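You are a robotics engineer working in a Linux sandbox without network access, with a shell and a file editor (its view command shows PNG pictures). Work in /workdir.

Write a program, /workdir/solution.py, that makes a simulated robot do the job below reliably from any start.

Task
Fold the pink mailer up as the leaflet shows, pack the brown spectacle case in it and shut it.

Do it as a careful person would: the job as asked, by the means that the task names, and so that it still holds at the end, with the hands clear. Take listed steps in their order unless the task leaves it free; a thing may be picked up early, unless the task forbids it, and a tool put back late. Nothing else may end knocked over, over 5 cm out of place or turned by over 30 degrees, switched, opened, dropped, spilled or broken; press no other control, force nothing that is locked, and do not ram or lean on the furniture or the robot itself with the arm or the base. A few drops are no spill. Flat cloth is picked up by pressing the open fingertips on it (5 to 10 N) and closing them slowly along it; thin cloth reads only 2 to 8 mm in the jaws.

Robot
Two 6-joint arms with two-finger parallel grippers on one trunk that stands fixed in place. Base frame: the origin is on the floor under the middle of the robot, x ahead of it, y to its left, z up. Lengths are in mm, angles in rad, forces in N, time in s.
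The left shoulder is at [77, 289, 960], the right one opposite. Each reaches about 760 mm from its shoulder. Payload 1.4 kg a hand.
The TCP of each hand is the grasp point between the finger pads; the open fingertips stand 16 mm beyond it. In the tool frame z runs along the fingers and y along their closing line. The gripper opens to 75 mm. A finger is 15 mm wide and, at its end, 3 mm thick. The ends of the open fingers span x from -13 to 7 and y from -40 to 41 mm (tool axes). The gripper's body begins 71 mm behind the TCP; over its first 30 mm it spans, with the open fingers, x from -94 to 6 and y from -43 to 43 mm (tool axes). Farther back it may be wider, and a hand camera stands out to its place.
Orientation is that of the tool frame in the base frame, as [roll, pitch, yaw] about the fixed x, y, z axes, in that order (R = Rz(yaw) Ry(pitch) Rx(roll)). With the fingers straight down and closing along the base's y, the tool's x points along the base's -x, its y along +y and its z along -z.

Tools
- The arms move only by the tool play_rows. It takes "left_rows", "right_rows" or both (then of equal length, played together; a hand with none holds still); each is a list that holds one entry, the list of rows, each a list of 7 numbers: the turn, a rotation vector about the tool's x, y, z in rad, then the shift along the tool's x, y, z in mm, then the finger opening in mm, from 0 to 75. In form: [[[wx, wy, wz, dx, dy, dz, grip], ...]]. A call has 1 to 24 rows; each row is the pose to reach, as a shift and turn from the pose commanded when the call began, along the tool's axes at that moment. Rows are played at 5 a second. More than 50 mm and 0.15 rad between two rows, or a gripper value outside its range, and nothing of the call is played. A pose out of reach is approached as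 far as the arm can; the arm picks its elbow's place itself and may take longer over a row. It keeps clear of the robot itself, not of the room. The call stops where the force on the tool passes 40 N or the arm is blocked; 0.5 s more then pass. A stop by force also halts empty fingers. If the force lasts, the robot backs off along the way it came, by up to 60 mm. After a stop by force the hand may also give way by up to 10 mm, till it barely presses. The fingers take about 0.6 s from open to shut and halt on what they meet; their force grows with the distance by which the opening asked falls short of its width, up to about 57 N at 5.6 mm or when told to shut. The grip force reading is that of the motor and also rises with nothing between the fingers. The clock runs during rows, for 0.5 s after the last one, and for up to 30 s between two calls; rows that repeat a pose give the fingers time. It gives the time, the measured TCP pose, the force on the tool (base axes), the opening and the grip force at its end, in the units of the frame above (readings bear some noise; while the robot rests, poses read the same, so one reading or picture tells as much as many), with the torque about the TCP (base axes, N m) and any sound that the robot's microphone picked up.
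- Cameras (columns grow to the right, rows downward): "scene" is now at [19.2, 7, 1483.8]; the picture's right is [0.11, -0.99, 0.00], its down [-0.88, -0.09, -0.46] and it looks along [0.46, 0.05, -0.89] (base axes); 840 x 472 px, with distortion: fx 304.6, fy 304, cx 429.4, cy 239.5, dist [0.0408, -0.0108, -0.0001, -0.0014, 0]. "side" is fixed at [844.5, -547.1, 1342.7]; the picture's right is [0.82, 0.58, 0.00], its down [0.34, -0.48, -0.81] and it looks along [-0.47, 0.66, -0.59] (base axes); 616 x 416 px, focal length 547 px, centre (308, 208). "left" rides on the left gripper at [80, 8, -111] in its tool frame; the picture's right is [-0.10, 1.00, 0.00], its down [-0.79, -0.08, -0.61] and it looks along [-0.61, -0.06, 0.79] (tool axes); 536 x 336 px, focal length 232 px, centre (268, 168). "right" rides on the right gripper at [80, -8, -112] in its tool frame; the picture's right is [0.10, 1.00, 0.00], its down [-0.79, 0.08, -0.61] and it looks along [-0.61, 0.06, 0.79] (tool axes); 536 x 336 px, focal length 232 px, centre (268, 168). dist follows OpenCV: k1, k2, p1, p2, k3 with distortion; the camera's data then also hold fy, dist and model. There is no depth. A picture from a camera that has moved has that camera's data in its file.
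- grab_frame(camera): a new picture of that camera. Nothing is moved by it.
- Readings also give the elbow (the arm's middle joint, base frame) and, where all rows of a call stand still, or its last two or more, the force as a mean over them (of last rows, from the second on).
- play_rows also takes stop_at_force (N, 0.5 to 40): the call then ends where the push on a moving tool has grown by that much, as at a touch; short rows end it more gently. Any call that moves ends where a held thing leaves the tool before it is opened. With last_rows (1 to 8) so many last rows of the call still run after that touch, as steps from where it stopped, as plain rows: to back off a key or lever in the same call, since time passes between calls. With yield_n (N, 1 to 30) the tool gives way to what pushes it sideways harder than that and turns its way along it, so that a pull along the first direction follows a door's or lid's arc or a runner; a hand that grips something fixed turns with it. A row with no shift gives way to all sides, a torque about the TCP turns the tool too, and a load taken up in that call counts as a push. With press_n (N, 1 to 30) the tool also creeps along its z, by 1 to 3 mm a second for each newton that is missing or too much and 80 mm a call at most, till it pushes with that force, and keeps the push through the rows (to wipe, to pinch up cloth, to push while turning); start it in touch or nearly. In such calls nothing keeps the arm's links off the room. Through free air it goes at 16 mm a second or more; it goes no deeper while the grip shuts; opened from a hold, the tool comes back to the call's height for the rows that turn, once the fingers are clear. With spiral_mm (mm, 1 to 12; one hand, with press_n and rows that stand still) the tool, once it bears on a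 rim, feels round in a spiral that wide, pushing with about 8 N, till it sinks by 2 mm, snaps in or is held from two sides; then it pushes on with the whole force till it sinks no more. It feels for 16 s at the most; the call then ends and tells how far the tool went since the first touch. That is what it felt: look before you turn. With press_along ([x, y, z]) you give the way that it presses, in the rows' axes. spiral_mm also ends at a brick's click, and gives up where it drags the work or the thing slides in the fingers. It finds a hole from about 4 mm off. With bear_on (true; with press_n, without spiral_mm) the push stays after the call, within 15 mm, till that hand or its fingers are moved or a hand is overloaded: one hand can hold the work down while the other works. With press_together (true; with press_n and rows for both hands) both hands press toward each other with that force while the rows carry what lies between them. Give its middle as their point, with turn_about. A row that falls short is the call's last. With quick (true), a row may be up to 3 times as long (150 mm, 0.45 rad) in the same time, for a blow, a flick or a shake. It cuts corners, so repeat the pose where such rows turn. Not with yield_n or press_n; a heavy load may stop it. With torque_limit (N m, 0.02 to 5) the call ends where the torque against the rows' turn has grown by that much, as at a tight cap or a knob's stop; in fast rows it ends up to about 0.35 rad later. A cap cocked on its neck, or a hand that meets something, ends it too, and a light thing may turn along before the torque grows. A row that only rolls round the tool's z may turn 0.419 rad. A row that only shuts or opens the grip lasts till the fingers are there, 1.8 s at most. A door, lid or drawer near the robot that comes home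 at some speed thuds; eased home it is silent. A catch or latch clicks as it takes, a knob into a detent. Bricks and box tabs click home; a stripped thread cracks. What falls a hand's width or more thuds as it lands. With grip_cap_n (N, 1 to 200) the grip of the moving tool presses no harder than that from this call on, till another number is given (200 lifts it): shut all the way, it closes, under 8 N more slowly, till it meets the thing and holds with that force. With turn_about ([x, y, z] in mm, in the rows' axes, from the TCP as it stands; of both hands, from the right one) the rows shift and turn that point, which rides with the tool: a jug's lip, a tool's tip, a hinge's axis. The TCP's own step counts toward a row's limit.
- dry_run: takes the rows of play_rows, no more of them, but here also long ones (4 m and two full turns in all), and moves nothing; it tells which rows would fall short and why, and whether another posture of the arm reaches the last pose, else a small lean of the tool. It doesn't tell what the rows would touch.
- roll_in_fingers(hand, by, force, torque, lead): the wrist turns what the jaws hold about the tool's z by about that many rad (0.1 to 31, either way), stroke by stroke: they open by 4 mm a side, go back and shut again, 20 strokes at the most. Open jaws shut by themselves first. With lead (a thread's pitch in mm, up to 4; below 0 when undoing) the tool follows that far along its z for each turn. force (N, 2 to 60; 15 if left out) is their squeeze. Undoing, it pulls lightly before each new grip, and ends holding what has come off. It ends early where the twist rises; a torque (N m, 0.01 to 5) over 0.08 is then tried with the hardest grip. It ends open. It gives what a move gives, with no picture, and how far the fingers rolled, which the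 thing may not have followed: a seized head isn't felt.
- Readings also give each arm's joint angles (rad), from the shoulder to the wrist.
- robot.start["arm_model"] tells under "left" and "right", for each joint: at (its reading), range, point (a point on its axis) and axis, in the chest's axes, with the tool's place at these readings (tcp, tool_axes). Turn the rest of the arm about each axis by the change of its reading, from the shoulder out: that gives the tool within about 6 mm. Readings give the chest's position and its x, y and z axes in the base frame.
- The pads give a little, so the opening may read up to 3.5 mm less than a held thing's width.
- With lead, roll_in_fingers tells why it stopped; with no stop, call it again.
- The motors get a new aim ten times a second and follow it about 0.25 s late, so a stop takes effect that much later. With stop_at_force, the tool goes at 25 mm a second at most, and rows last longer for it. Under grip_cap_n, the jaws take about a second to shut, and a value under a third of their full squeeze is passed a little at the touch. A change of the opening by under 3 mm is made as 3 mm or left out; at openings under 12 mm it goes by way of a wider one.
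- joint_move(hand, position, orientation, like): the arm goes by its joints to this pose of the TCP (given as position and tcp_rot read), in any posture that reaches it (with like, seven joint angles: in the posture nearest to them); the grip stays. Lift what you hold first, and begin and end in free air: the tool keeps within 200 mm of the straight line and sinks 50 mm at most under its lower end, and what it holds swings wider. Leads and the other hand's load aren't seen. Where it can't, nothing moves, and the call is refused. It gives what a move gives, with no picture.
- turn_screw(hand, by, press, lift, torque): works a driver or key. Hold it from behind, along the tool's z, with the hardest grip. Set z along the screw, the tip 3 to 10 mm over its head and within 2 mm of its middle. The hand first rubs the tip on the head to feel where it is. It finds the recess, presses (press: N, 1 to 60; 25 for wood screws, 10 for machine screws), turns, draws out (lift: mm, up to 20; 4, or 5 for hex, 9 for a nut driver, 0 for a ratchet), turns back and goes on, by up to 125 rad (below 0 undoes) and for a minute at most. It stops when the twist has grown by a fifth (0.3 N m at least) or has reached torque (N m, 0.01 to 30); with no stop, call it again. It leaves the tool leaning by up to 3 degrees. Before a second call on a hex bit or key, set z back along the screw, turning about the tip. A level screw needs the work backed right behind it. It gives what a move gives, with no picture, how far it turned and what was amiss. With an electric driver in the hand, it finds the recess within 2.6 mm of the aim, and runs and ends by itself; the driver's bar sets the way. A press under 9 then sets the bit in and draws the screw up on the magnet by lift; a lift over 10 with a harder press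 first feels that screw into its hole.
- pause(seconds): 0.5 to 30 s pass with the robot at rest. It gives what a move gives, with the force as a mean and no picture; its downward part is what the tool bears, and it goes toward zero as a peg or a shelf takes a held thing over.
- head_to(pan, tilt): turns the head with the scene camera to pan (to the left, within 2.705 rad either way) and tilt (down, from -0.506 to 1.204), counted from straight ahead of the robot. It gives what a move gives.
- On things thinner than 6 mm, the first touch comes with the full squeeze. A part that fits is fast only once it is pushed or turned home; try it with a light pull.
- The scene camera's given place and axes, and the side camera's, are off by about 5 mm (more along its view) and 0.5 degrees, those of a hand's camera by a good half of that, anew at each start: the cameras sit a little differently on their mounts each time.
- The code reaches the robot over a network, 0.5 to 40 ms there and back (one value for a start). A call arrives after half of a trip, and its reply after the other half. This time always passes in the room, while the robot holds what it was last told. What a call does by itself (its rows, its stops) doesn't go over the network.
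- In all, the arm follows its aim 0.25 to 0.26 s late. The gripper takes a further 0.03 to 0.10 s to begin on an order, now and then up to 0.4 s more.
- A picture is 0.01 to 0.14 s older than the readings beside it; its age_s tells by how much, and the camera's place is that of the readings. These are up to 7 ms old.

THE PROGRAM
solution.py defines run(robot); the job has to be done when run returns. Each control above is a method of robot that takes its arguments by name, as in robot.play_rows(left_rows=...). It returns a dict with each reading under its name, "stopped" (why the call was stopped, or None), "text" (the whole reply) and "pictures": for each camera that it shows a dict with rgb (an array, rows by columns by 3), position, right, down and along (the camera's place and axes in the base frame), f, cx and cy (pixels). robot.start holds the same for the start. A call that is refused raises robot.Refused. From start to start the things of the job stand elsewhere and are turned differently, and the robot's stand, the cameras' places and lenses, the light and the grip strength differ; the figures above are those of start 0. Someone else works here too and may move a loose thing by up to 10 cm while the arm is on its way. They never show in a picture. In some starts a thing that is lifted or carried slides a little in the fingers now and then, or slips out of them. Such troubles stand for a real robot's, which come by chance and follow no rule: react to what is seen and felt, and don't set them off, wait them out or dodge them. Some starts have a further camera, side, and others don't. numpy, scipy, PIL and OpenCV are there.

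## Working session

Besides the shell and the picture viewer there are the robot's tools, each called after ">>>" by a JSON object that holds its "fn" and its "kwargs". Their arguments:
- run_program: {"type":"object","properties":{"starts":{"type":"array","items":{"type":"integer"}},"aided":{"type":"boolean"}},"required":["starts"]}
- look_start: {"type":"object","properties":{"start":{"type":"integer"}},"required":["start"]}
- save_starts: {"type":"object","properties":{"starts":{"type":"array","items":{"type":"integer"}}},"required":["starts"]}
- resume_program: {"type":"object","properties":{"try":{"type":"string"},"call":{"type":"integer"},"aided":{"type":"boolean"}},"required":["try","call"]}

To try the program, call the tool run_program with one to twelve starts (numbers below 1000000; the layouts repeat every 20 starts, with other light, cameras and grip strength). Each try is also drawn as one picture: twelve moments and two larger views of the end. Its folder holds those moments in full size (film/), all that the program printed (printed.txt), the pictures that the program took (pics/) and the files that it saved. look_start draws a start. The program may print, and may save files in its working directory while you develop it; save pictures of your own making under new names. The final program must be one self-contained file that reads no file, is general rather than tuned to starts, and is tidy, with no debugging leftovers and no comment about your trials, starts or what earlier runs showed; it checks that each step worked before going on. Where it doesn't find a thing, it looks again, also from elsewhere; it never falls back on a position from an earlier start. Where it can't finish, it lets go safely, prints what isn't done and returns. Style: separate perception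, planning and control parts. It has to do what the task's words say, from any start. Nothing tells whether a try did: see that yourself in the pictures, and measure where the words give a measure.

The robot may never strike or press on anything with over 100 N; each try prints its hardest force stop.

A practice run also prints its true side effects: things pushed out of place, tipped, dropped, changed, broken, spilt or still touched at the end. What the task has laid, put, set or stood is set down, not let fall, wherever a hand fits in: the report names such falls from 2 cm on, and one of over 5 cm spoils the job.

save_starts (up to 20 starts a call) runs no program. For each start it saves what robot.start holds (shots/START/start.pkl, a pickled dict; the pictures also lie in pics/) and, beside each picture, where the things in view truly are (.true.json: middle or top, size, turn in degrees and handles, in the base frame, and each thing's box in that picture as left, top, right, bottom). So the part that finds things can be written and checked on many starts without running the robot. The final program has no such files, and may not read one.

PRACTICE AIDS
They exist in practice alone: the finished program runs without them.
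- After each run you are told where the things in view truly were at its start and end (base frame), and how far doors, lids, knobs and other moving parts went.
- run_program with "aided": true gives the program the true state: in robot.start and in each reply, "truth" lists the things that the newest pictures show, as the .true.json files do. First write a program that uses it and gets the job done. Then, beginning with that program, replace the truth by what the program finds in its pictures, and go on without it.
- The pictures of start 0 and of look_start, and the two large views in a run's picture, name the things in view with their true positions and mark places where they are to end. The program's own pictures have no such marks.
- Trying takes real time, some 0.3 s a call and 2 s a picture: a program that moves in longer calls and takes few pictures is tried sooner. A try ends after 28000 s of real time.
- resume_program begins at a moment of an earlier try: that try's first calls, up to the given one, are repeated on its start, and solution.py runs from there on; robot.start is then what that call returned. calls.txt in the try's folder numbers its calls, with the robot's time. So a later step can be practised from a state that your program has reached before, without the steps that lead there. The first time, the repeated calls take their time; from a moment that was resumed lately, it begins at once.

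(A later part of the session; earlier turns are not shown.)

```bash
cd /workdir/src; cat p6_plan.py
```

```text
# ------------------------------------------------------------------ planning


def stance(camera, lean_x=0.0, lean_y=0.0):
    """A hand pointing down, its camera toward that bearing, its wrist leant toward x and y."""
    return rotation(np.radians([-lean_y, lean_x, 0])) @ turn(Z, camera) @ np.diag([1.0, -1, -1])


def at(matrix, place, point=TIP, opening=0.0, **push):
    """The way that brings a point of the hand to a place."""
    return Way(pose(matrix, np.asarray(place, float) - matrix @ point), opening, point, **push)


def pad(matrix, toward, opening=OPEN):
    """The inner edge of the fingertip that lies in that direction."""
    return TIP + Y * np.sign(matrix[:, 1] @ toward) * opening / 2


HAND_HULL = np.vstack([finger_corners(1, OPEN), finger_corners(-1, OPEN), PALM, CAMERA_BODY])
INWARD = unit([1, 1, 0])


def is_clear(arm, joints, floor, depth):
    """Whether hand and wrist are above a height, off the robot's body and not too far in."""
    tool, axles, _ = arm.chain(joints)
    points = np.vstack([apply(tool, HAND_HULL), axles[3:] - [40, 0, 40]])
    return (points[:, 2].min() > floor and (points @ INWARD).max() < depth
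            and not ((points[:, 0] < 215) & (points[:, 2] < 875)).any()
            and np.linalg.norm(points[:, :2], axis=1).min() > 190
            and (joints > arm.limits[0] + 0.05).all() and (joints < arm.limits[1] - 0.05).all())


def rest_joints(arm):
    s = SIDES[arm.side]
    return arm.solve(pose(stance(180 - 20 * s), [270, 370 * s, 980]), arm.home)[0]


def survey_joints(arm, frame, count=8):
    """Postures as unlike as may be, one after another, from which the hand sees the blank."""
    random, depth = np.random.default_rng(0), frame[:3, 3] @ INWARD + 200
    start, options = rest_joints(arm), []
    for _ in range(600):
        target = apply(frame, [random.uniform(-60, 60), random.uniform(-30, 70), 0])
        home = bearing(arm.points[1] - target)
        toward, lean = home + random.uniform(-120, 120), random.uniform(0, 45)
        matrix = stance(home + random.uniform(-100, 100), lean * cos(toward), lean * sin(toward))
        camera = pose(matrix, [0, 0, 0]) @ arm.mount
        place = target - camera[:3, 2] * random.uniform(250, 340) - camera[:3, 3]
        if camera[2, 2] < -0.6:
            joints, miss = arm.solve(pose(matrix, place), start)
            if miss < 1 and 0.5 < joints[2] < 2.7 and is_clear(arm, joints, TABLE_Z + 80, depth):
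                options.append(joints)
        if len(options) == 60:
            break
    chosen = [np.median(options, 0)]
    while len(chosen) <= count:
        chosen.append(max(options, key=lambda a: min(np.linalg.norm(a - b) for b in chosen)))
    route, left = [start], chosen[1:]
    while left:
        route.append(left.pop(np.argmin([np.linalg.norm(a - route[-1]) for a in left])))
    return route[1:]


def lookout_joints(arm, target, toward, distance=420):
    """The posture in which the hand's camera looks at the target from that bearing."""
    matrix = stance(toward)
    camera = pose(matrix, [0, 0, 0]) @ arm.mount
    for rise in np.arange(0, 41, 10):
        tilt = turn(np.cross(Z, matrix[:, 0]), rise)
        place = target - tilt @ (camera[:3, 2] * distance + camera[:3, 3])
        joints, miss = arm.solve(pose(tilt @ matrix, place), arm.home)
        if miss < 1 and joints[2] > 0.4:
            break
    return joints


def work_frame(table):
    """Where on the table the mailer is folded: between the arms, its lid away from them."""
    footing = [(98, -56, 0), (0, -108, 0), (200, 0, 0)]
    for y in range(-20, 200, 5):
        frame = on_table(425, y, -70)
        if least_margin(table, apply(frame, footing)) > 20:
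            return frame
    raise Trouble("there is no room on the table to fold the mailer")


def can_reach(arm, tools):
    joints = arm.home
    for tool in tools:
        joints, miss = arm.solve(tool, joints)
        if miss > 1 or joints[2] < 0.3:
            return False
    return True


def case_grasp(arm, case):
    """The most upright grasp across the case that the arm reaches, in the case's frame, or None."""
    end, flank = np.sign(apply(inverse(case), arm.points[1])[:2])
    options = product((0, 10, 20, 30), (0, 5, 10), (0, 10, 20))
    for lean, tilt, along in sorted(options, key=lambda o: np.sum(np.divide(o, [25, 7, 15]) ** 2)):
        matrix = turn(X, -flank * tilt) @ stance(90 - 90 * end, end * lean)
        way = at(matrix, [end * along, 0, 5 + 40 * sin(tilt)], opening=OPEN)
        if can_reach(arm, [case @ way.raised(60).tool, case @ way.tool]):
            return way
    return None


def seat_way(held):
    """Sets the held case down on the base, the wrist leaning to the right and away from the lid."""
    level = max((pose(turn(Z, yaw), Z * BOARD) @ held.tool for yaw in (0, 180)), key=lambda tool: tool[0, 0])
    tilt = 10 - np.degrees(np.arcsin(level[1, 2]))
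    return at(turn(X, tilt) @ level[:3, :3], apply(level, TIP) + Z * 12 * abs(sin(tilt)))


def pressing(arm, place, **push):
    """A shut hand on a place near the table, leaning toward its shoulder as far as it must."""
    home = arm.points[1] - place
    lean, toward = np.clip((np.linalg.norm(home[:2]) - 430) / 3.8, 0, 50), bearing(home)
    return at(stance(toward, lean * cos(toward), lean * sin(toward)), place, **push)


def drag_tracks(arms, table, frame, goal):
    """For each hand, the track of a spot on the blank by which it's slid toward the goal."""
    spots = np.array(list(product(range(-190, 191, 20), range(-90, 251, 20), [BOARD])))
    rim = 18 * np.array([(cos(a), sin(a), 0) for a in range(0, 360, 45)])
    spots = spots[(panel_at(spots[:, None] + rim) >= 0).all(1)]
    for share in (1, 0.6, 0.3):
        tracks = np.stack([apply(between(frame, goal, part), spots)
                           for part in np.linspace(0, share, 9)], 1)
        usable = np.array([t[:, 0].min() > 315 and least_margin(table, t) > 25 for t in tracks])
        reach = [np.linalg.norm(tracks - arm.points[1], axis=2).max(1) for arm in arms.values()]
        strain = [np.where(usable & (r < 635), np.maximum(r, 520), np.inf) for r in reach]
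        apart = tracks[:, None] - tracks[None]
        span = np.linalg.norm(apart[:, :, 0], axis=-1)
        cost = np.where((span > 200) & (apart[..., 1].min(-1) > 150),
                        strain[0][:, None] + strain[1] - span / 3, np.inf)
        if np.isfinite(cost.min()):
            return dict(zip(arms, tracks[list(np.unravel_index(cost.argmin(), cost.shape))]))
    raise Trouble("the blank is out of the hands' reach")


def drag_ways(arm, track, press):
    """The ways of a hand that comes down on a spot, and of one that slides it along a track."""
    down, length = -Z * press, np.linalg.norm(track[-1] - track[0])
    drive = (track[-1] - track[0]) / max(length, 10)
    return ([pressing(arm, track[0] + Z * 50), pressing(arm, track[0] + Z * 4),
             pressing(arm, track[0], force=down)],
            [pressing(arm, place, force=down + 0.5 * press * drive, drive=drive)
             for place in [*track, track[-1]]])


def lift_landing(crease, out, width, camera, lean):
    """Open fingers astride a flap: one comes down just inside its crease, one beyond its edge.

    The wrist leans along the crease, toward the camera's side.
    """
    matrix = turn(np.cross(out, Z), -4.5) @ stance(camera, lean * cos(camera), lean * sin(camera))
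    inset = min(20, OPEN - 3 - width)
    opening = min(width + inset + 5, OPEN)
    way = at(matrix, np.array([*crease, BOARD]) - out * inset, pad(matrix, -out, opening), opening)
    return [way.raised(80), way.raised(12), way.raised(4), way.pushing(-Z * 15)]


def lift_way(landed, out, tilt, press=21):
    """The hand pivots on the inner fingertip, so that the outer one takes the flap's edge up."""
    return at(turn(np.cross(out, Z), tilt) @ landed.tool[:3, :3], landed.place(), landed.point,
              landed.opening, force=-Z * press)


def flap_lift_ways():
    """Jaws outside the left flap and over it, then with the blank tilted a lot and a little."""
    outside, under = (astride("left", out, 7, 30, 45, 2) for out in (220, 194))
    return [outside, under] + [at(turn(X, -tilt) @ under.tool[:3, :3], [-out, 0, height], under.point)
                               for tilt, out, height in ((6, 190, 110), (4, 197, 50))]


def front_pinch_ways():
    """Jaws that slide over the lifted front wall and shut on it, bending it up."""
    matrix = turn(X, 40) @ stance(0, 30)
    return [at(matrix, [28, y, z], pad(matrix, -Y, opening), opening) for y, z, opening in
            ((-91, 6, 62), (-90, 6, 45), (-89, 7, 30), (-80, 13, 15), (-68, 22, 0))]


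def through(keys, step=16):
    """Rows of numbers filled in between, so that the first one changes by a step at most."""
    keys = np.array(keys, float)
    rows = [keys[0]]
    for a, b in zip(keys, keys[1:]):
        count = max(1, int(np.ceil(abs(b[0] - a[0]) / step)))
        rows += [a + (b - a) * (k + 1) / count for k in range(count)]
    return rows


def folding(rests, folds, panel, spot, matrix, point=TIP, opening=0.0, stay=0.0):
    """The way that holds creases at the given angles by pushing on a spot of a panel's outside.

    stay is a further force toward the crease, which keeps the finger on and the mailer down.
    """
    poses = panel_poses({**rests, **folds})
    frame, (creases, axes) = poses[NAMES.index(panel)], crease_lines(poses)
    place = apply(frame, [*spot, -BOARD / 2])
    levers = [np.cross(axes[j], place - creases[j]) for j in map(NAMES.index, folds)]
    moments = [crease_moment(name, angle, rests.get(name, 0)) for name, angle in folds.items()]
    force = np.linalg.lstsq(levers, moments, rcond=None)[0] - frame[:3, :3] @ PANELS[panel][2] * stay
    return at(matrix, place, point, opening, force=force, drive=frame[:3, 2])


def rolling(rests, folds, panel, edge, matrix, opening, stay=0.0, depth=13, back=False):
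    """A finger that takes a panel along by its edge and rolls over that onto its face.

    It reaches past the edge by the depth, and pushes with the pad of the outer finger
    or else with the back of the inner one.
    """
    out, frame = PANELS[panel][2], panel_poses({**rests, **folds})[NAMES.index(panel)]
    facing = Y * np.sign(matrix[:, 1] @ -out)
    tip = TIP + facing * (opening / 2 + 2.5 if back else -opening / 2)
    shank = tip + depth * (0.27 * back * facing - Z)
    if matrix @ (tip - shank) @ frame[:3, 2] > 0:
        return folding(rests, folds, panel, edge - out[:2] * depth, matrix, tip, opening, stay)
    askew = 1 - (matrix @ facing @ frame[:3, 2]) ** 2
    return folding(rests, folds, panel, edge, matrix, shank, opening, stay + 2.5 * askew ** 0.5)


def holding(place, force, *lean):
    """A shut hand that comes down on the base to keep it from sliding."""
    way = at(stance(*lean), [*place, BOARD])
    above = way.backed(90)
    return [above.shifted(-Y * max(above.place()[1] + 30, 0)), way.raised(14), way.raised(4),
            way.pushing(-Z * force)]


def blend(angle, marks, *stances):
    """The stance that lies among those given as the angle does among their marks."""
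    return stance(*(np.interp(angle, marks, values) for values in zip(*stances)))


def scoop_ways(rests, angles):
    """Open jaws reach over the lid's left rim, and the lower one takes it up."""
    def way(angle):
        matrix = blend(angle, [15, 88], (270, -62, -10), (235, -69, -20))
        return folding(rests, {"back": angle}, "back", (-82, 128), matrix, pad(matrix, -Z), OPEN)

    return [way(angle) for angle in angles]


def braced(hold, ways):
    """The ways of a holding hand that takes up the sideways push of the other one."""
    return [hold.pushing(-0.7 * way.force * [1, 1, 0]) for way in ways]


def back_wall_ways(rests, angles):
    def way(angle):
        matrix = blend(angle, [45, 100, 135, 160], (278, -55, -6), (268, -52, 14), (268, -46, 14), (268, -24, 8))
        spot = [np.interp(angle, [70, 120], ends) for ends in ([-77, -68], [126, 110])]
        return folding(rests, {"back": angle}, "back", spot, matrix,
                       stay=np.interp(angle, [100, 125, 135, 165], [0, 3.5, 4.8, 2.5]))

    return [way(angle) for angle in angles]


def front_wall_ways(rests, angles):
    def way(angle):
        matrix = blend(angle, [60, 110], (23, 39, -25), (23, 39, -45))
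        return rolling(rests, {"front": angle}, "front", np.array([62, -108.0]), matrix, 20, 1)

    return [way(angle) for angle in angles]


def finger_edges(side, opening):
    """Points along the four long edges of one finger."""
    corners = finger_corners(side, opening).reshape(-1, 4, 3)
    return np.vstack([np.linspace(a, b, 6).reshape(-1, 3) for a, b in zip(corners[:3], corners[1:])])


def nudging(rests, folds, panel, spot, matrix, finger=0, opening=0):
    """Shut fingers, or the one given, push on a panel's outside with whichever part leads.

    The spot is where the tip lies over the panel.
    """
    index = NAMES.index(panel)
    points = np.vstack([finger_edges(side, opening) for side in ([finger] if finger else (1, -1))])
    axes = panel_poses({**rests, **folds})[index, :3, :3]
    flat = (points - TIP - Y * finger * opening / 2) @ matrix.T @ axes + [*spot, 0]
    lead = np.where(panel_at(flat) == index, flat[:, 2], -np.inf).argmax()
    return folding(rests, folds, panel, flat[lead, :2], matrix, points[lead], opening)


def ear_way(rests, ear, angle, matrix):
    spot = [np.interp(angle, [70, 130], ends) for ends in ([138, 135], [69, 76])]
    return nudging(rests, {ear: angle}, ear, np.sign(PANELS[ear][3][0]) * spot, matrix)


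EAR_STANCES = {"left back ear": ((248, -46, -5), (273, -39, -23), (276, -8, -38)),
               "left front ear": ((318, -30, -6), (268, -38, -13), (210, -40, -3)),
               "right back ear": ((224, 35, -23), (228, 42, -22), (236, 12, -40)),
               "right front ear": ((232, 31, -12), (275, 40, -14), (305, 47, -3))}
EAR_HOLDS = {"right": ((78, 0), 14, -5, 36, -4), "left": ((-65, -3), 14, 186, -20, 0)}


def ear_ways(rests, ear, angles):
    return [ear_way(rests, ear, angle, blend(angle, [20, 70, 158], *EAR_STANCES[ear])) for angle in angles]


WALL_HOLDS = {"left": ((-42, -6), 17, 270, -10, -23), "right": ((32, -12), 17, 268, 8, -24)}


def astride(side, out, height, opening, lean, tilt=30):
    """Jaws astride a side flap, placed by the tip of the outer finger and leaning outward."""
    s = -SIDES[side]
    matrix = turn(Y, lean * s) @ stance(270, 0, -tilt)
    return at(matrix, [out * s, 0, height], pad(matrix, X * s, opening), opening)


def on_outer_wall(angle, radius):
    """How far out and how high a place on a side wall's outer face lies."""
    return (98 + radius * cos(angle) + BOARD / 2 * sin(angle),
            BOARD / 2 + radius * sin(angle) - BOARD / 2 * cos(angle))


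def sheathe_ways(side):
    """Open jaws slide over the lifted side flap as far as its top crease, raising it a little."""
    s, ways = -SIDES[side], []
    for push, *row in ((0, 220, 7, 36, 42, 5), (1, 196, 7, 36, 42, 5), (3, 172, 6, 34, 42, 8),
                       (2, 162, 11, 30, 40, 14), (3, 153, 19, 27, 35, 21), (3, 144, 25, 24, 30, 27),
                       (3, 139, 27, 21, 27), (2, 139, 27, 13, 27), (2, 139, 27, 5, 27)):
        deeper, lift = turn(Y, row[3] * s) @ -Z, turn(Y, row[3] * s) @ X * -s
        ways.append(astride(side, *row).pushing(push * (deeper + 0.7 * lift), deeper))
    return ways


def crease_ways(side):
    """The shut jaws keep the flap straight while they lay the outer wall down and take it up again."""
    ways = []
    for angle, lean, push in ((26, 14, -2), (17, 2, -3), (8, -9, -4), (3, -18, -6), (15, -14, 0),
                              (35, -12, 1), (52, -12, 2), (64, -12, 2), (50, -4, 0), (34, 8, 0)):
        way = astride(side, *np.add(on_outer_wall(angle, 50), [1, 1]), 3, lean)
        ways.append(way.pushing(turn(Y, angle * SIDES[side]) @ Z * push))
    return ways


def stand_ways(side, angles):
    """With the flap between the wide open jaws, the outer finger stands the outer wall up."""
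    inward = [turn(Y, angle * SIDES[side]) @ Z for angle in angles]
    return [astride(side, *on_outer_wall(angle, 43), OPEN, 45, np.interp(angle, [30, 75], [18, 30]))
            .pushing(2 * way, way) for angle, way in zip(angles, inward)]


def roll_over_ways(side):
    """The outer finger backs the outer wall while the inner one takes the inner wall down."""
    return [astride(side, 100, height, opening, lean).pushing(-Z * press + X * SIDES[side], -Z)
            for height, opening, lean, press in ((47, 58, 46, 0), (46, 48, 34, 1), (43, 45, 18, 2), (37, 42, 7, 3),
                                                 (30, 36, 2, 3), (24, 30, 0, 3), (21, 23, 0, 2))]


def pinning(rests, side, press=19):
    """The flat sides of both fingers come down on a side's two ears, which draws their walls upright."""
    s, ways = -SIDES[side], []
    matrix = stance(90 - 90 * s, 52 * s)
    for share in (0, 0.4, 0.8, 1.2):
        poses = panel_poses({**rests, **{wall: rests[wall] + (90 - rests[wall]) * share
                                         for wall in ("front", "back")}})
        front, back = (apply(poses[NAMES.index(f"{side} {wall} ear")], [132 * s, 100 * t, 0])
                       for wall, t in (("front", -1), ("back", 1)))
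        ways.append(at(matrix, (front + back) / 2 - X * s * 4 * share, np.array([8, 0, 2.0]),
                       min(back[1] - front[1] - 11, OPEN),
                       force=-Z * press * (0.4 + 0.5 * share), drive=-Z))
    return [ways[0].shifted([40 * s, 0, 80]), ways[0].raised(20), ways[0].raised(3), *ways]


def crimp_way(side, lean, squeeze, press):
    """The jaws, shut on the roll, lean inward, so that the inner finger drags the inner wall down."""
    s, depth = -SIDES[side], 30
    opening = (8.4 + depth * sin(lean)) / cos(lean)
    way = astride(side, 99.4, 52, opening, -lean)
    corner = way.point - Z * depth / cos(30)
    return at(way.tool[:3, :3], way.place() - Y * depth * sin(30) / cos(30), corner, force=-Z * press,
              torque=-Y * s * squeeze * (depth + 4) * min(lean / 6, 1))


def flanking(side, lean):
    """A hand that comes in from its own side of the mailer, its jaws astride the lid."""
    s = -SIDES[side]
    return stance(90 - 90 * s, lean * s)


def flap_grip_ways(rests, side, flap):
    """Open jaws slide over the edge of one of the lid's flaps."""
    s = -SIDES[side]
    spot, lean = ((22 * s, 235), 42) if flap == "tuck" else ((110 * s, 165), 52)
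    flat = {**rests, flap: 0}
    way = at(flanking(side, lean), apply(panel_poses(flat)[NAMES.index(flap)], [*spot, 0]), opening=40)
    return [turned(flat, flap, rests.get(flap, 0), way.backed(length)) for length in (85, 45, 0)]


def turned(rests, panel, angle, way):
    """The way of a hand that rides on a panel, once that is folded to an angle."""
    before, after = (panel_poses(angles)[NAMES.index(panel)] for angles in (rests, {**rests, panel: angle}))
    return Way(after @ inverse(before) @ way.tool, way.opening)


def wing_way(rests, side, angle, swung):
    """One finger takes a wing round; as the hand swings (0 to 1), the other gets behind the lid.

    Unswung, it bears on the wing's edge and so pushes the light mailer only sideways.
    """
    s, wing = -SIDES[side], f"{side} wing"
    matrix = between(pose(turn(Y, 32 * s) @ stance(270, 0, -40), 0), pose(flanking(side, 55), 0), swung)
    radius = np.interp(angle, [30, 80], [31, 28])
    opening = radius * sin(max(angle, 90)) + np.interp(angle, [100, 130], [13, 7])
    way = nudging(rests, {wing: angle}, wing, (s * (87.5 + radius), 168), matrix[:3, :3], s, opening)
    push = -X * s * np.interp(angle - rests[wing], [0, 45], [0, 2.5]) * sin(max(angle, 90))
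    return Way(way.tool, opening, way.point, push, -X * s)


def wing_ways(rests, side):
    """The ways by which a hand comes to a bent wing, takes it round to the lid, and lets it go."""
    s = -SIDES[side]
    stages = [*((angle, 0) for angle in np.linspace(rests[f"{side} wing"] - 12, 92, 6)),
              (93, 0.25), (94, 0.5), (95, 0.75), *((angle, 1) for angle in (97, 112, 127, 142, 155, 166))]
    ways = [wing_way(rests, side, *stage) for stage in stages]
    matrix = ways[-1].tool[:3, :3]
    out = [at(matrix, [x * s, y, 113], pad(matrix, Y, opening), opening)
           for x, y, opening in ((64, 62, 22), (72, 63, 42), (82, 66, 66))]
    return ([ways[0].shifted([40 * s, -20, 40]), ways[0].shifted([12 * s, 0, 0]), ways[0]],
            ways[1:], [*out, out[-1].backed(70)])


def backstop_ways(force=12):
    """Shut fingers come down on the table just behind the back wall."""
    way = at(stance(180, -35, 12), [14, 72, 0])
    return [way.shifted([-90, 20, 60]), way.shifted([0, 10, 20]), way.raised(4), way.pushing(-Z * force)]


def on_lid(rests, folds, panel, y):
    """A place on the outside of the lid or its tuck flap."""
    return apply(panel_poses({**rests, **folds})[NAMES.index(panel)], [12, y, -BOARD / 2])


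def spanning(front, rear, finger, **push):
    """The right hand's fingertips at two places; the finger named (1: the front one) pushes."""
    opening = min(np.linalg.norm(rear - front), OPEN)
    matrix = turn(X, bearing((rear - front)[1:])) @ flanking("right", 38)
    return at(matrix, front if finger > 0 else rear, np.array([8, finger * opening / 2, 16]), opening, **push)


def lid_ways(rests):
    """One fingertip takes the lid down by its tuck flap and bends that in, while the other holds the lid."""
    lid, tuck, ways = max(rests["lid"] + 6, 52), rests["tuck"] + 8, []
    for angle in np.linspace(rests["lid"] - 4, lid, 7)[:-1]:
        share = (angle - rests["lid"]) / (lid - rests["lid"])
        front = on_lid(rests, {"lid": angle, "tuck": tuck - 8 * (1 - share)}, "tuck", 254 - 3 * share)
        ways.append(spanning(front, front + turn(X, -18) @ Y * 70, 1, force=turn(X, angle + tuck) @ -Y * 0.6))
    keys = [(tuck, lid, 251, 176), (95, lid + 1, 247.5, 187), (120, lid + 3, 245, 191)]
    for tuck, lid, a, b in [*through(keys, 13), (120, 62, 244, 187), (118, 68, 243, 184), (115, 74, 242, 182)]:
        folds, along = {"lid": lid, "tuck": tuck}, turn(X, lid) @ -Z
        force = along * crease_moment("tuck", tuck, rests["tuck"]) / 35 + turn(X, lid) @ -Y * 0.6
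        ways.append(spanning(on_lid(rests, folds, "tuck", a), on_lid(rests, folds, "lid", b), 1,
                             force=force, drive=along))
    return ways


def lid_press_ways(rests):
    """The front finger gives way to the front wall, and the rear one presses the lid home."""
    ways = []
    for lid, lean, opening, force in ((75, 12, 52, 1), (78, 0, 66, 1.5), (85, 0, 66, 3), (91, 0, 66, 6), (92, 0, 66, 14)):
        rear = on_lid(rests, {"lid": lid}, "lid", 186)
        ways.append(spanning(rear - turn(X, lean) @ Y * opening, rear, -1, force=-Z * force, drive=-Z))
    return ways


def packing_frame(table):
    """Where on the table the tray is packed and shut: near by, its lid pointing away."""
    footing = [(70, -35, 0), (-70, -35, 0)]
    for step in range(0, 150, 5):
        x, y = 398 + step / 4, step
        frame = on_table(x, y, bearing([x, y]) * 0.5 - 87)
        if least_margin(table, apply(frame, footing)) > 20:
            return frame
    raise Trouble("there is no room on the table to pack the mailer")
```

```bash
cd /workdir/src; cat p7_job.py p8_steps.py
```

```text
# ------------------------------------------------------------------ hands and eyes together

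ROOM = np.eye(4)
OTHER = {"left": "right", "right": "left"}
LOOKOUTS = {"left": 205, "right": -30}


class Bench:
    """The hands and cameras, with what is known about the mailer."""

    def __init__(self, robot):
        self.robot, self.hands = robot, Hands(robot)
        self.arms = self.hands.arms
        self.frame, self.angles, self.table = None, {}, None
        self.watching, self.entries = set(), {}
        self.scene = camera_pose(robot.start["pictures"]["scene"])
        self.table_colour = dict.fromkeys(["scene", *SIDES])

    def rest(self, *sides):
        self.watching -= set(sides)
        self.hands.swing(**{side: (rest_joints(self.arms[side]), OPEN) for side in sides})

    def withdraw(self, *sides):
        """The hands go to where their cameras overlook the mailer."""
        target, yaw = apply(self.frame, [0, 20, 20]), heading(self.frame)
        self.hands.swing(**{side: (lookout_joints(self.arms[side], target, yaw + LOOKOUTS[side]), OPEN)
                            for side in sides})
        self.watching |= set(sides)

    def view(self, camera):
        """A new picture, with the hands masked out."""
        self.shot = self.robot.grab_frame(camera=camera)
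        place = (self.scene if camera == "scene"
                 else self.arms[camera].true_camera(self.hands.joints(camera)))
        view = View(self.shot["pictures"][camera], place, self.table_colour[camera])
        self.table_colour[camera] = view.table_colour
        for side in SIDES:
            width = self.hands.width(side)
            for part in (finger_corners(1, width), finger_corners(-1, width), PALM, CAMERA_BODY):
                if side != camera or part is not CAMERA_BODY:
                    view.hide(apply(self.hands.tool(side), part))
        return view

    def survey(self):
        """Finds the flat blank and learns the errors of the arms and cameras from views of it."""
        self.rest(*SIDES)
        scene = self.view("scene")
        frame = Fit([scene], find_blank(scene)[0], {}, [0.01, 0.01, 4, 10, 10, 0.01]).frame
        sightings = {side: [] for side in SIDES}
        for side, arm in self.arms.items():
            for joints in survey_joints(arm, frame):
                self.hands.swing(**{side: (joints, OPEN)})
                view = self.view(side)
                guess, _ = find_blank(view, heading(frame) + np.arange(-12, 13, 3))
                fit = Fit([view], guess, {}, [4, 4, 4, 15, 15, 15], reaches=(24, 16, 8, 4, 2.5))
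                if fit.share > 0.75:
                    sightings[side].append(Sighting(self.hands.joints(side), view, fit))
            self.rest(side)
        self.frame, miss = calibrate(self.arms, sightings, frame)
        print('calibrated', [len(s) for s in sightings.values()], round(miss, 2))
        scene.slack = np.array([0.5, 0.5, 0.5, 6, 6, 8])
        self.scene = scene.camera = Fit([scene], self.frame, {}, np.full(6, 0.01)).cameras[0]
        self.table = find_table(scene, self.frame)

    def look(self, shift=12):
        """Takes the hands off and finds the mailer and its angles anew."""
        self.withdraw(*SIDES)
        views = [self.view(camera) for camera in ("left", "right", "scene")]
        for view in views:
            view.slack = np.array([0.2, 0.2, 0.2, 1.5, 1.5, 1.5])
        self.views = views
        self.estimate(views, shift)

    def estimate(self, views, shift):
        fit = Fit(views, self.frame, self.angles, [0.01, 0.01, shift / 3, shift, shift, 0.01])
        self.frame = fit.frame
        return fit

    def approach(self, frame=None, **ways):
        """Each hand named goes by its joints to a way in free air."""
        if self.watching - set(ways):
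            self.rest(*self.watching - set(ways))
        self.watching, goals = set(), {}
        for side, way in ways.items():
            arm = self.arms[side]
            joints, miss = arm.solve((self.frame if frame is None else frame) @ way.tool, arm.home)
            if miss > 3:
                raise Trouble(f"the {side} hand can't reach its place")
            goals[side] = (joints, way.opening)
        self.hands.swing(**goals)

    def move(self, side, ways, **options):
        self.hands.follow(self.frame, {side: ways}, **options)

    def move_both(self, **paths):
        self.hands.follow(self.frame, paths)

    def drive(self, most=14, **paths):
        self.hands.drive(self.frame, paths, most=most)

    def hold(self, side, ways):
        self.approach(**{side: ways[0]})
        self.move(side, ways[1:])
        self.entries[side] = ways[:-1]

    def here(self, side, point=TIP):
        """The way that a hand has truly come to."""
        return Way(inverse(self.frame) @ self.hands.tool(side), self.hands.opening[side], point)

    def leave(self, side):
        """The hand stops pushing, lifts a little and goes out by the way that it came."""
        way = self.here(side)
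        self.move(side, [way, way.raised(8), self.entries[side][0]])

    def rise(self, height, *sides):
        """The hands stop pushing and go straight up from where they are."""
        here = {side: Way(self.hands.tool(side)) for side in sides}
        self.hands.follow(ROOM, {side: [way, way.raised(height)] for side, way in here.items()})


# ------------------------------------------------------------------ the job


def locate_case(bench):
    """Finds the case from afar, then from near by with the right hand's camera."""
    bench.rest(*SIDES)
    case = find_case(bench.view("scene"))
    if case is None:
        raise Trouble("the case can't be found")
    arm = bench.arms["right"]
    toward = bearing(arm.points[1] - case[:3, 3])
    bench.hands.swing(right=(lookout_joints(arm, case[:3, 3], toward, 360), OPEN))
    near = find_case(bench.view("right"), case[:3, 3])
    return case if near is None else near


def slide_case(bench, goal):
    """A fingertip on its top slides the case to a place on the table."""
    arm = bench.arms["right"]
    for _ in range(4):
        case = locate_case(bench)
        shift = (goal - case[:3, 3]) * [1, 1, 0]
        print('case', case[:2, 3].round(), round(heading(case)), 'goal', goal[:2].round(), TRUTH['C']['centre'], TRUTH['C']['yaw'], TRUTH['C']['tilt'])
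        if np.linalg.norm(shift) < 25:
            return
        home, ahead = apply(inverse(case), arm.points[1]), unit(shift) @ case[:3, :3]
        spot = apply(case, [35 * unit(home)[0], -4 * ahead[1], CASE[2]])
        down, along = drag_ways(arm, np.linspace(spot, spot + shift, 9), 8)
        bench.approach(ROOM, right=down[0])
        bench.hands.follow(ROOM, {"right": down})
        bench.hands.drive(ROOM, {"right": along}, step=10)
        bench.rise(50, "right")
    raise Trouble("the case won't slide to its place")


def slide_blank(bench, work):
    """Two fingertips slide the blank to the work frame."""
    for _ in range(5):
        off = difference(work, bench.frame)
        if abs(off[2]) < 4 and np.linalg.norm(off[3:]) < 15:
            return
        tracks = drag_tracks(bench.arms, bench.table, bench.frame, work)
        plans = {side: drag_ways(bench.arms[side], track, 9) for side, track in tracks.items()}
        bench.approach(ROOM, **{side: down[0] for side, (down, _) in plans.items()})
        bench.hands.follow(ROOM, {side: down for side, (down, _) in plans.items()})
        bench.hands.drive(ROOM, {side: along for side, (_, along) in plans.items()}, step=10)
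        bench.rise(60, *SIDES)
        bench.rest(*SIDES)
        bench.frame = find_blank(bench.view("scene"))[0]
        bench.look()
    raise Trouble("the blank won't slide to its place")


def lift_side_flap(bench, side):
    """Pinches the flat inner wall against its crease and pivots, so that it keeps a set."""
    out = X * -SIDES[side]
    landing = lift_landing(out[:2] * 149.5, out, 57, 270, 15)
    bench.hold(side, landing)
    landed = bench.here(side, landing[0].point)
    bench.move(side, [lift_way(landed, out, tilt) for tilt in (-1.5, -0.5)])
    bench.hands.grip(side, 0, 13, 6)
    for tilts in ((0.5, 1.5, 2.5, 4, 6), (9, 13, 18), (24, 30), (36,), (42,), (48,)):
        ways = [lift_way(landed, out, tilt) for tilt in tilts]
        if bench.hands.width(side) < 35 or not can_reach(bench.arms[side], [bench.frame @ ways[-1].tool]):
            break
        bench.move(side, ways, grip=0, step=2)
    rep(bench, side, 'up', cams=())
    bench.hands.grip(side, OPEN)
    bench.move(side, [lift_way(landed, out, 15, 5), lift_way(landed, out, 15, 0).raised(50)], grip=OPEN)
    bench.look()


def lift_front_wall(bench):
    """The left hand tilts the blank by its flap, so that the right one can take the front wall."""
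    outside, under, lifted, lowered = flap_lift_ways()
    bench.hold("left", [outside.raised(90), outside.raised(12), outside, under])
    bench.hands.grip("left", 0, 15, 2)
    bench.move("left", [lifted], grip=0)
    pinch = front_pinch_ways()
    bench.hold("right", [pinch[0].backed(110), pinch[0]])
    rep(bench, 'right', 'under', pinch[0].point); zs(bench)
    bench.move("left", [lowered], grip=0)
    bench.move("right", pinch[1:], grip_cap_n=200)
    bench.hands.grip("right", 0, 30, 2)
    rep(bench, 'right', 'clamp')
    bench.move("left", [under.raised(8)], grip=0)
    bench.hands.grip("left", 36, rows=1)
    bench.move("left", [outside.shifted([-10, 0, 4]), outside.shifted([-20, 0, 60])])
    bench.move("right", [pinch[-1].pushing(-Z * 4)])
    rep(bench, 'right', 'press')
    bench.move("right", [*pinch[-2::-1], pinch[0].backed(110)], grip_cap_n=200)
    bench.look()


def scoop_back_wall(bench):
    """A press on the lifted front wall tips the lid off the table, so that a finger gets under."""
    rests = bench.angles
    hold = holding((-10, -8), 18, 12, 8, -33)
    touch, flat = (at(hold[-1].tool[:3, :3], [-25, -56.5 - 32 * cos(a), BOARD + 32 * sin(a)])
                   for a in (rests["front"], 0))
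    bench.hold("right", [touch.raised(70), touch.raised(8), touch, flat.pushing(-Z * 6)])
    rep(bench, 'right', 'seesaw', cams=('side',))
    under = scoop_ways(rests, [8])[0].shifted([4, -4, 0])
    bench.hold("left", [under.shifted([-90, -40, 90]), under.shifted([-72, -5, 25]), under.shifted([-62, 0, 0]), under])
    rep(bench, 'left', 'under', under.point, cams=('side',))
    bench.move("right", [flat, touch.raised(15), hold[-1].raised(45), *hold[1:]])
    rep(bench, 'right', 'hold', cams=('side',))
    bench.drive(left=scoop_ways(rests, [20, 32, 44, 56, 68, 78, 86, 88]))
    rep(bench, 'left', 'end', under.point, cams=('side',))
    back = scoop_ways({**rests, "back": 43}, [70, 55, 43])
    clear = back[-1].shifted([0, 10, -10])
    bench.move("left", [*back, clear, clear.shifted([-85, -10, 25]), clear.shifted([-100, -40, 80])])
    bench.leave("right")
    bench.look()


def raise_back_wall(bench):
    """Folds the back wall far over; the holding hand steps out from under the lid for the last part."""
    rests = bench.angles
    rest = rests["back"]
    hold = holding((20, -33), 18, 11, 28, -42)
    aside = [hold[2], hold[2].shifted([15, 0, 5]), hold[2].shifted([160, 0, 22])]
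    bench.hold("right", hold)
    ways = back_wall_ways(rests, [*np.linspace(rest - 8, 110, 8), 118, 125, 131, 135])
    behind = ways[0].shifted(np.array([0, sin(rest), -cos(rest)]) * np.interp(rest, [45, 80], [26, 10]) + Z * 4)
    bench.hold("left", [behind.shifted([-100, -40, 80]), behind.shifted([-80, -5, 15]), behind])
    bench.drive(left=ways, right=braced(hold[-1], ways))
    bench.move("right", aside)
    rep(bench, 'left', 'aside', cams=())
    bench.drive(left=back_wall_ways(rests, [142, 149, 155, 160, 164, 164]))
    rep(bench, 'left', 'end', cams=())
    back = back_wall_ways({**rests, "back": 90}, [148, 134, 122, 110, 99, 88])
    bench.move("left", back[:2])
    bench.move("right", [*aside[::-1], hold[-1]])
    rep(bench, 'left', 'in', cams=())
    bench.move("left", [*back[2:], back[-1].shifted([0, 22, 0]), back[-1].shifted([0, 40, 35]), back[-1].shifted([-110, 25, 60])])
    bench.leave("right")
    bench.look()


def raise_front_wall(bench):
    rests = bench.angles
    hold = holding((0, 13), 19, 182, -26, -8)
    ways = front_wall_ways(rests, [*np.linspace(rests["front"], 130, 10), 140, 148, 156, 163, 168, 168])
    bench.hold("left", hold)
    bench.hold("right", [ways[0].shifted([0, -30, 70]), ways[0].shifted([0, -14, 3]), ways[0].shifted([0, -3, 0])])
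    bench.drive(right=ways, left=braced(hold[-1], ways))
    rep(bench, 'right', 'end', cams=())
    back = front_wall_ways({**rests, "front": 90}, [145, 130, 115, 100, 88])
    bench.move_both(right=back, left=[hold[-1]])
    bench.move("right", [back[-1].shifted([0, -15, 5]), back[-1].shifted([20, -25, 70])])
    bench.leave("left")
    bench.look()


def fold_ears(bench, side, ears):
    """One hand holds the base while the other bends ears in far enough to stay."""
    rests = dict(bench.angles)
    bench.hold(OTHER[side], holding(*EAR_HOLDS[OTHER[side]]))
    for ear in ears:
        ways = ear_ways(rests, ear, [*np.linspace(rests[ear] - 25, 140, 10), 152, 158])
        above = ways[0].backed(100) if "back" in ear else ways[0].raised(70)
        if ear == ears[0]:
            bench.approach(**{side: above})
        bench.move(side, [above, ways[0].backed(0)])
        bench.drive(**{side: ways[1:]})
        rep(bench, side, 'end', cams=('side',))
        rests[ear] = 78
        back = ear_ways(rests, ear, [140, 120, 100])
        bench.move(side, [*back, back[-1].backed(100)])
    bench.leave(OTHER[side])
    bench.look()


def crease_side_wall(bench, side):
    """Breaks in the creases at the outer wall's top and foot, which the softer third one would spare."""
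    bench.hold(OTHER[side], holding(*WALL_HOLDS[OTHER[side]]))
    sheathe = sheathe_ways(side)
    bench.hold(side, [sheathe[0].raised(90), sheathe[0].raised(12), sheathe[0]])
    bench.drive(5, **{side: sheathe[1:]})
    bench.hands.grip(side, 0, 45, 5)
    rep(bench, side, 'clamp', sheathe[-1].point)
    for w in crease_ways(side):
        bench.move(side, [w], step=5, grip=0)
        rep(bench, side, 'crease', w.point, cams=())
    bench.hands.grip(side, 30)
    rep(bench, side, 'open', w.point)
    here = bench.here(side)
    bench.move(side, [here.backed(0), here.backed(90)])
    bench.leave(OTHER[side])
    bench.look()


def square_walls(bench, side):
    """A press on a side's two ears draws the front and back walls upright."""
    pin = pinning(bench.angles, side)
    bench.hold(side, pin[:3])
    bench.move(side, pin[3:], step=4)
    rep(bench, side, 'pin', pin[0].point)
    bench.leave(side)


def crimp_side_wall(bench, side):
    """The shut jaws lean inward till the tabs click, then ease off. Returns whether they did."""
    for lean in range(0, 37, 4):
        bench.move(side, [crimp_way(side, lean, 57, min(4 + lean / 2, 12))], grip_cap_n=200)
        clicked = "click" in bench.hands.reading["text"]
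        if clicked:
            break
    rep(bench, side, f'crimp{lean}')
    for cap in (57, 38, 22, 10):
        bench.move(side, [crimp_way(side, lean + 5, cap, cap / 5)], grip_cap_n=cap)
        bench.hands.grip(side, 0, cap, 2)
    way = crimp_way(side, lean + 5, 0, 0)
    way.opening = bench.hands.width(side) + 14
    bench.move(side, [way], grip_cap_n=200)
    bench.hands.grip(side, way.opening, rows=2)
    bench.move(side, [way.backed(25), way.backed(45), way.backed(45).raised(50)])
    return clicked


def close_side_wall(bench, side):
    """Stands the outer wall up and rolls the inner one over the ears, till its tabs click."""
    rests, other = bench.angles, OTHER[side]
    bench.hold(other, holding(*WALL_HOLDS[other]))
    stand = stand_ways(side, np.linspace(rests[f"{side} outer"] - 10, 89, 5))
    bench.hold(side, [stand[0].backed(90), stand[0].backed(0)])
    bench.drive(6, **{side: stand[1:] + roll_over_ways(side)})
    for cap in (12, 30):
        bench.move(side, [crimp_way(side, 0, cap, 2)], grip_cap_n=cap)
        bench.hands.grip(side, 0, cap, 3)
        rep(bench, side, 'squeeze', stand[0].point)
    bench.leave(other)
    bench.rest(other)
    crimp_side_wall(bench, side)
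    bench.look()


def pack_case(bench):
    arm = bench.arms["right"]
    case = locate_case(bench)
    grasp = case_grasp(arm, case)
    print('case', case[:2, 3].round(), round(heading(case)), TRUTH.get('C'), grasp and difference(np.eye(4), grasp.tool).round())
    if grasp is None:
        raise Trouble("the case is out of reach")
    bench.approach(case, right=grasp.raised(70))
    bench.hands.follow(case, {"right": [grasp.raised(10), grasp]})
    bench.hands.grip("right", 0, 30, 3)
    rep(bench, 'right', 'grip')
    held = Way(inverse(case) @ bench.hands.tool("right"), 0)
    bench.hands.follow(case, {"right": [held.raised(75)]})
    seated = seat_way(held)
    for shift in ([240, 15, 75], [200, -15, 75], [0, -15, 75]):
        bench.move("right", [seated.shifted(shift)], step=20)
        rep(bench, 'right', 'over')
    bench.move("right", [seated.shifted([0, 0, 55]), seated.raised(8), seated.pushing(-Z * 3)])
    rep(bench, 'right', 'down')
    seated.opening = 62
    bench.hands.grip("right", 62, rows=2)
    bench.move("right", [seated, seated.raised(55), seated.shifted([30, -30, 110])])
    bench.look()
    print(TRUTH['C'], apply(inverse(TRUTH['F']), TRUTH['C']['centre']))


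def bend_flaps(bench, flaps, angle):
    """Each hand named takes a flap of the lid and turns it about its crease, so that it keeps a set."""
    rests = bench.angles
    entries = {side: flap_grip_ways(rests, side, flap) for side, flap in flaps.items()}
    bench.approach(**{side: ways[0] for side, ways in entries.items()})
    bench.move_both(**entries)
    bench.hands.play({side: [(bench.hands.goal[side], NO_LOAD, 0)] * 3 for side in flaps}, grip_cap_n=30)
    for a in np.linspace(20, angle, 5):
        bench.hands.follow(bench.frame, {side: [turned(rests, flap, a, entries[side][-1]).pushing(-Z * 4 / len(flaps))] for side, flap in flaps.items()}, grip=0)
        rep(bench, list(flaps)[0], f'bend{a:.0f}')
    ways = {side: turned(rests, flap, 0.55 * (angle - 9), entries[side][-1]) for side, flap in flaps.items()}
    bench.hands.follow(bench.frame, {side: [way] for side, way in ways.items()}, grip=0)
    bench.move_both(**{side: [way, way, way.backed(60)] for side, way in ways.items()})
    rep(bench, list(flaps)[0], 'free')


def shift_tray(bench, goal):
    """Takes the tray by its front wall and slides it to a frame."""
    grasp = at(flanking("left", 25), [-35, -56.5, 30], opening=36)
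    bench.hold("left", [grasp.raised(90), grasp.raised(30), grasp])
    bench.hands.grip("left", 0, 15, 3)
    held = Way(bench.here("left").tool, 0)
    bench.frame = goal
    bench.move("left", [held], step=6)
    bench.hands.grip("left", 36, rows=2)
    bench.move("left", [grasp.raised(90)])
    bench.look()


def double_wing(bench, side):
    """While the other wing is held, a bent wing is folded flat on the lid, so that it stays square."""
    other = OTHER[side]
    hold = flap_grip_ways(bench.angles, other, f"{other} wing")
    come, push, leave = wing_ways(bench.angles, side)
    bench.hold(other, hold)
    bench.hands.grip(other, 0, 30, 3)
    held = Way(hold[-1].tool, 0, force=-Z * 2.5)
    bench.hold(side, come)
    bench.drive(3, **{side: push, other: braced(held, push)})
    bench.hands.grip(side, 0, 40, 3)
    rep(bench, side, 'flat', push[-1].point)
    bench.move(side, leave)
    rep(bench, side, 'free', push[-1].point)
    bench.move(other, [hold[-1], *hold[::-1]])
    bench.look()


def shut_lid(bench):
    """The left hand backs the mailer while the right one shuts the lid with its tuck flap inside."""
    stop, ways, press = backstop_ways(), lid_ways(bench.angles), lid_press_ways(bench.angles)
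    bench.hold("left", stop)
    bench.hold("right", [ways[0].shifted([20, 15, 35]), ways[0].shifted([0, 6, 6])])
    bench.drive(4, right=ways, left=braced(stop[-1], ways))
    rep(bench, 'right', 'in', ways[-1].point)
    bench.drive(4, right=press, left=[stop[-1]] * len(press))
    rep(bench, 'right', 'shut', press[-1].point)
    bench.rise(50, "right")
    bench.leave("left")
    bench.look()
```

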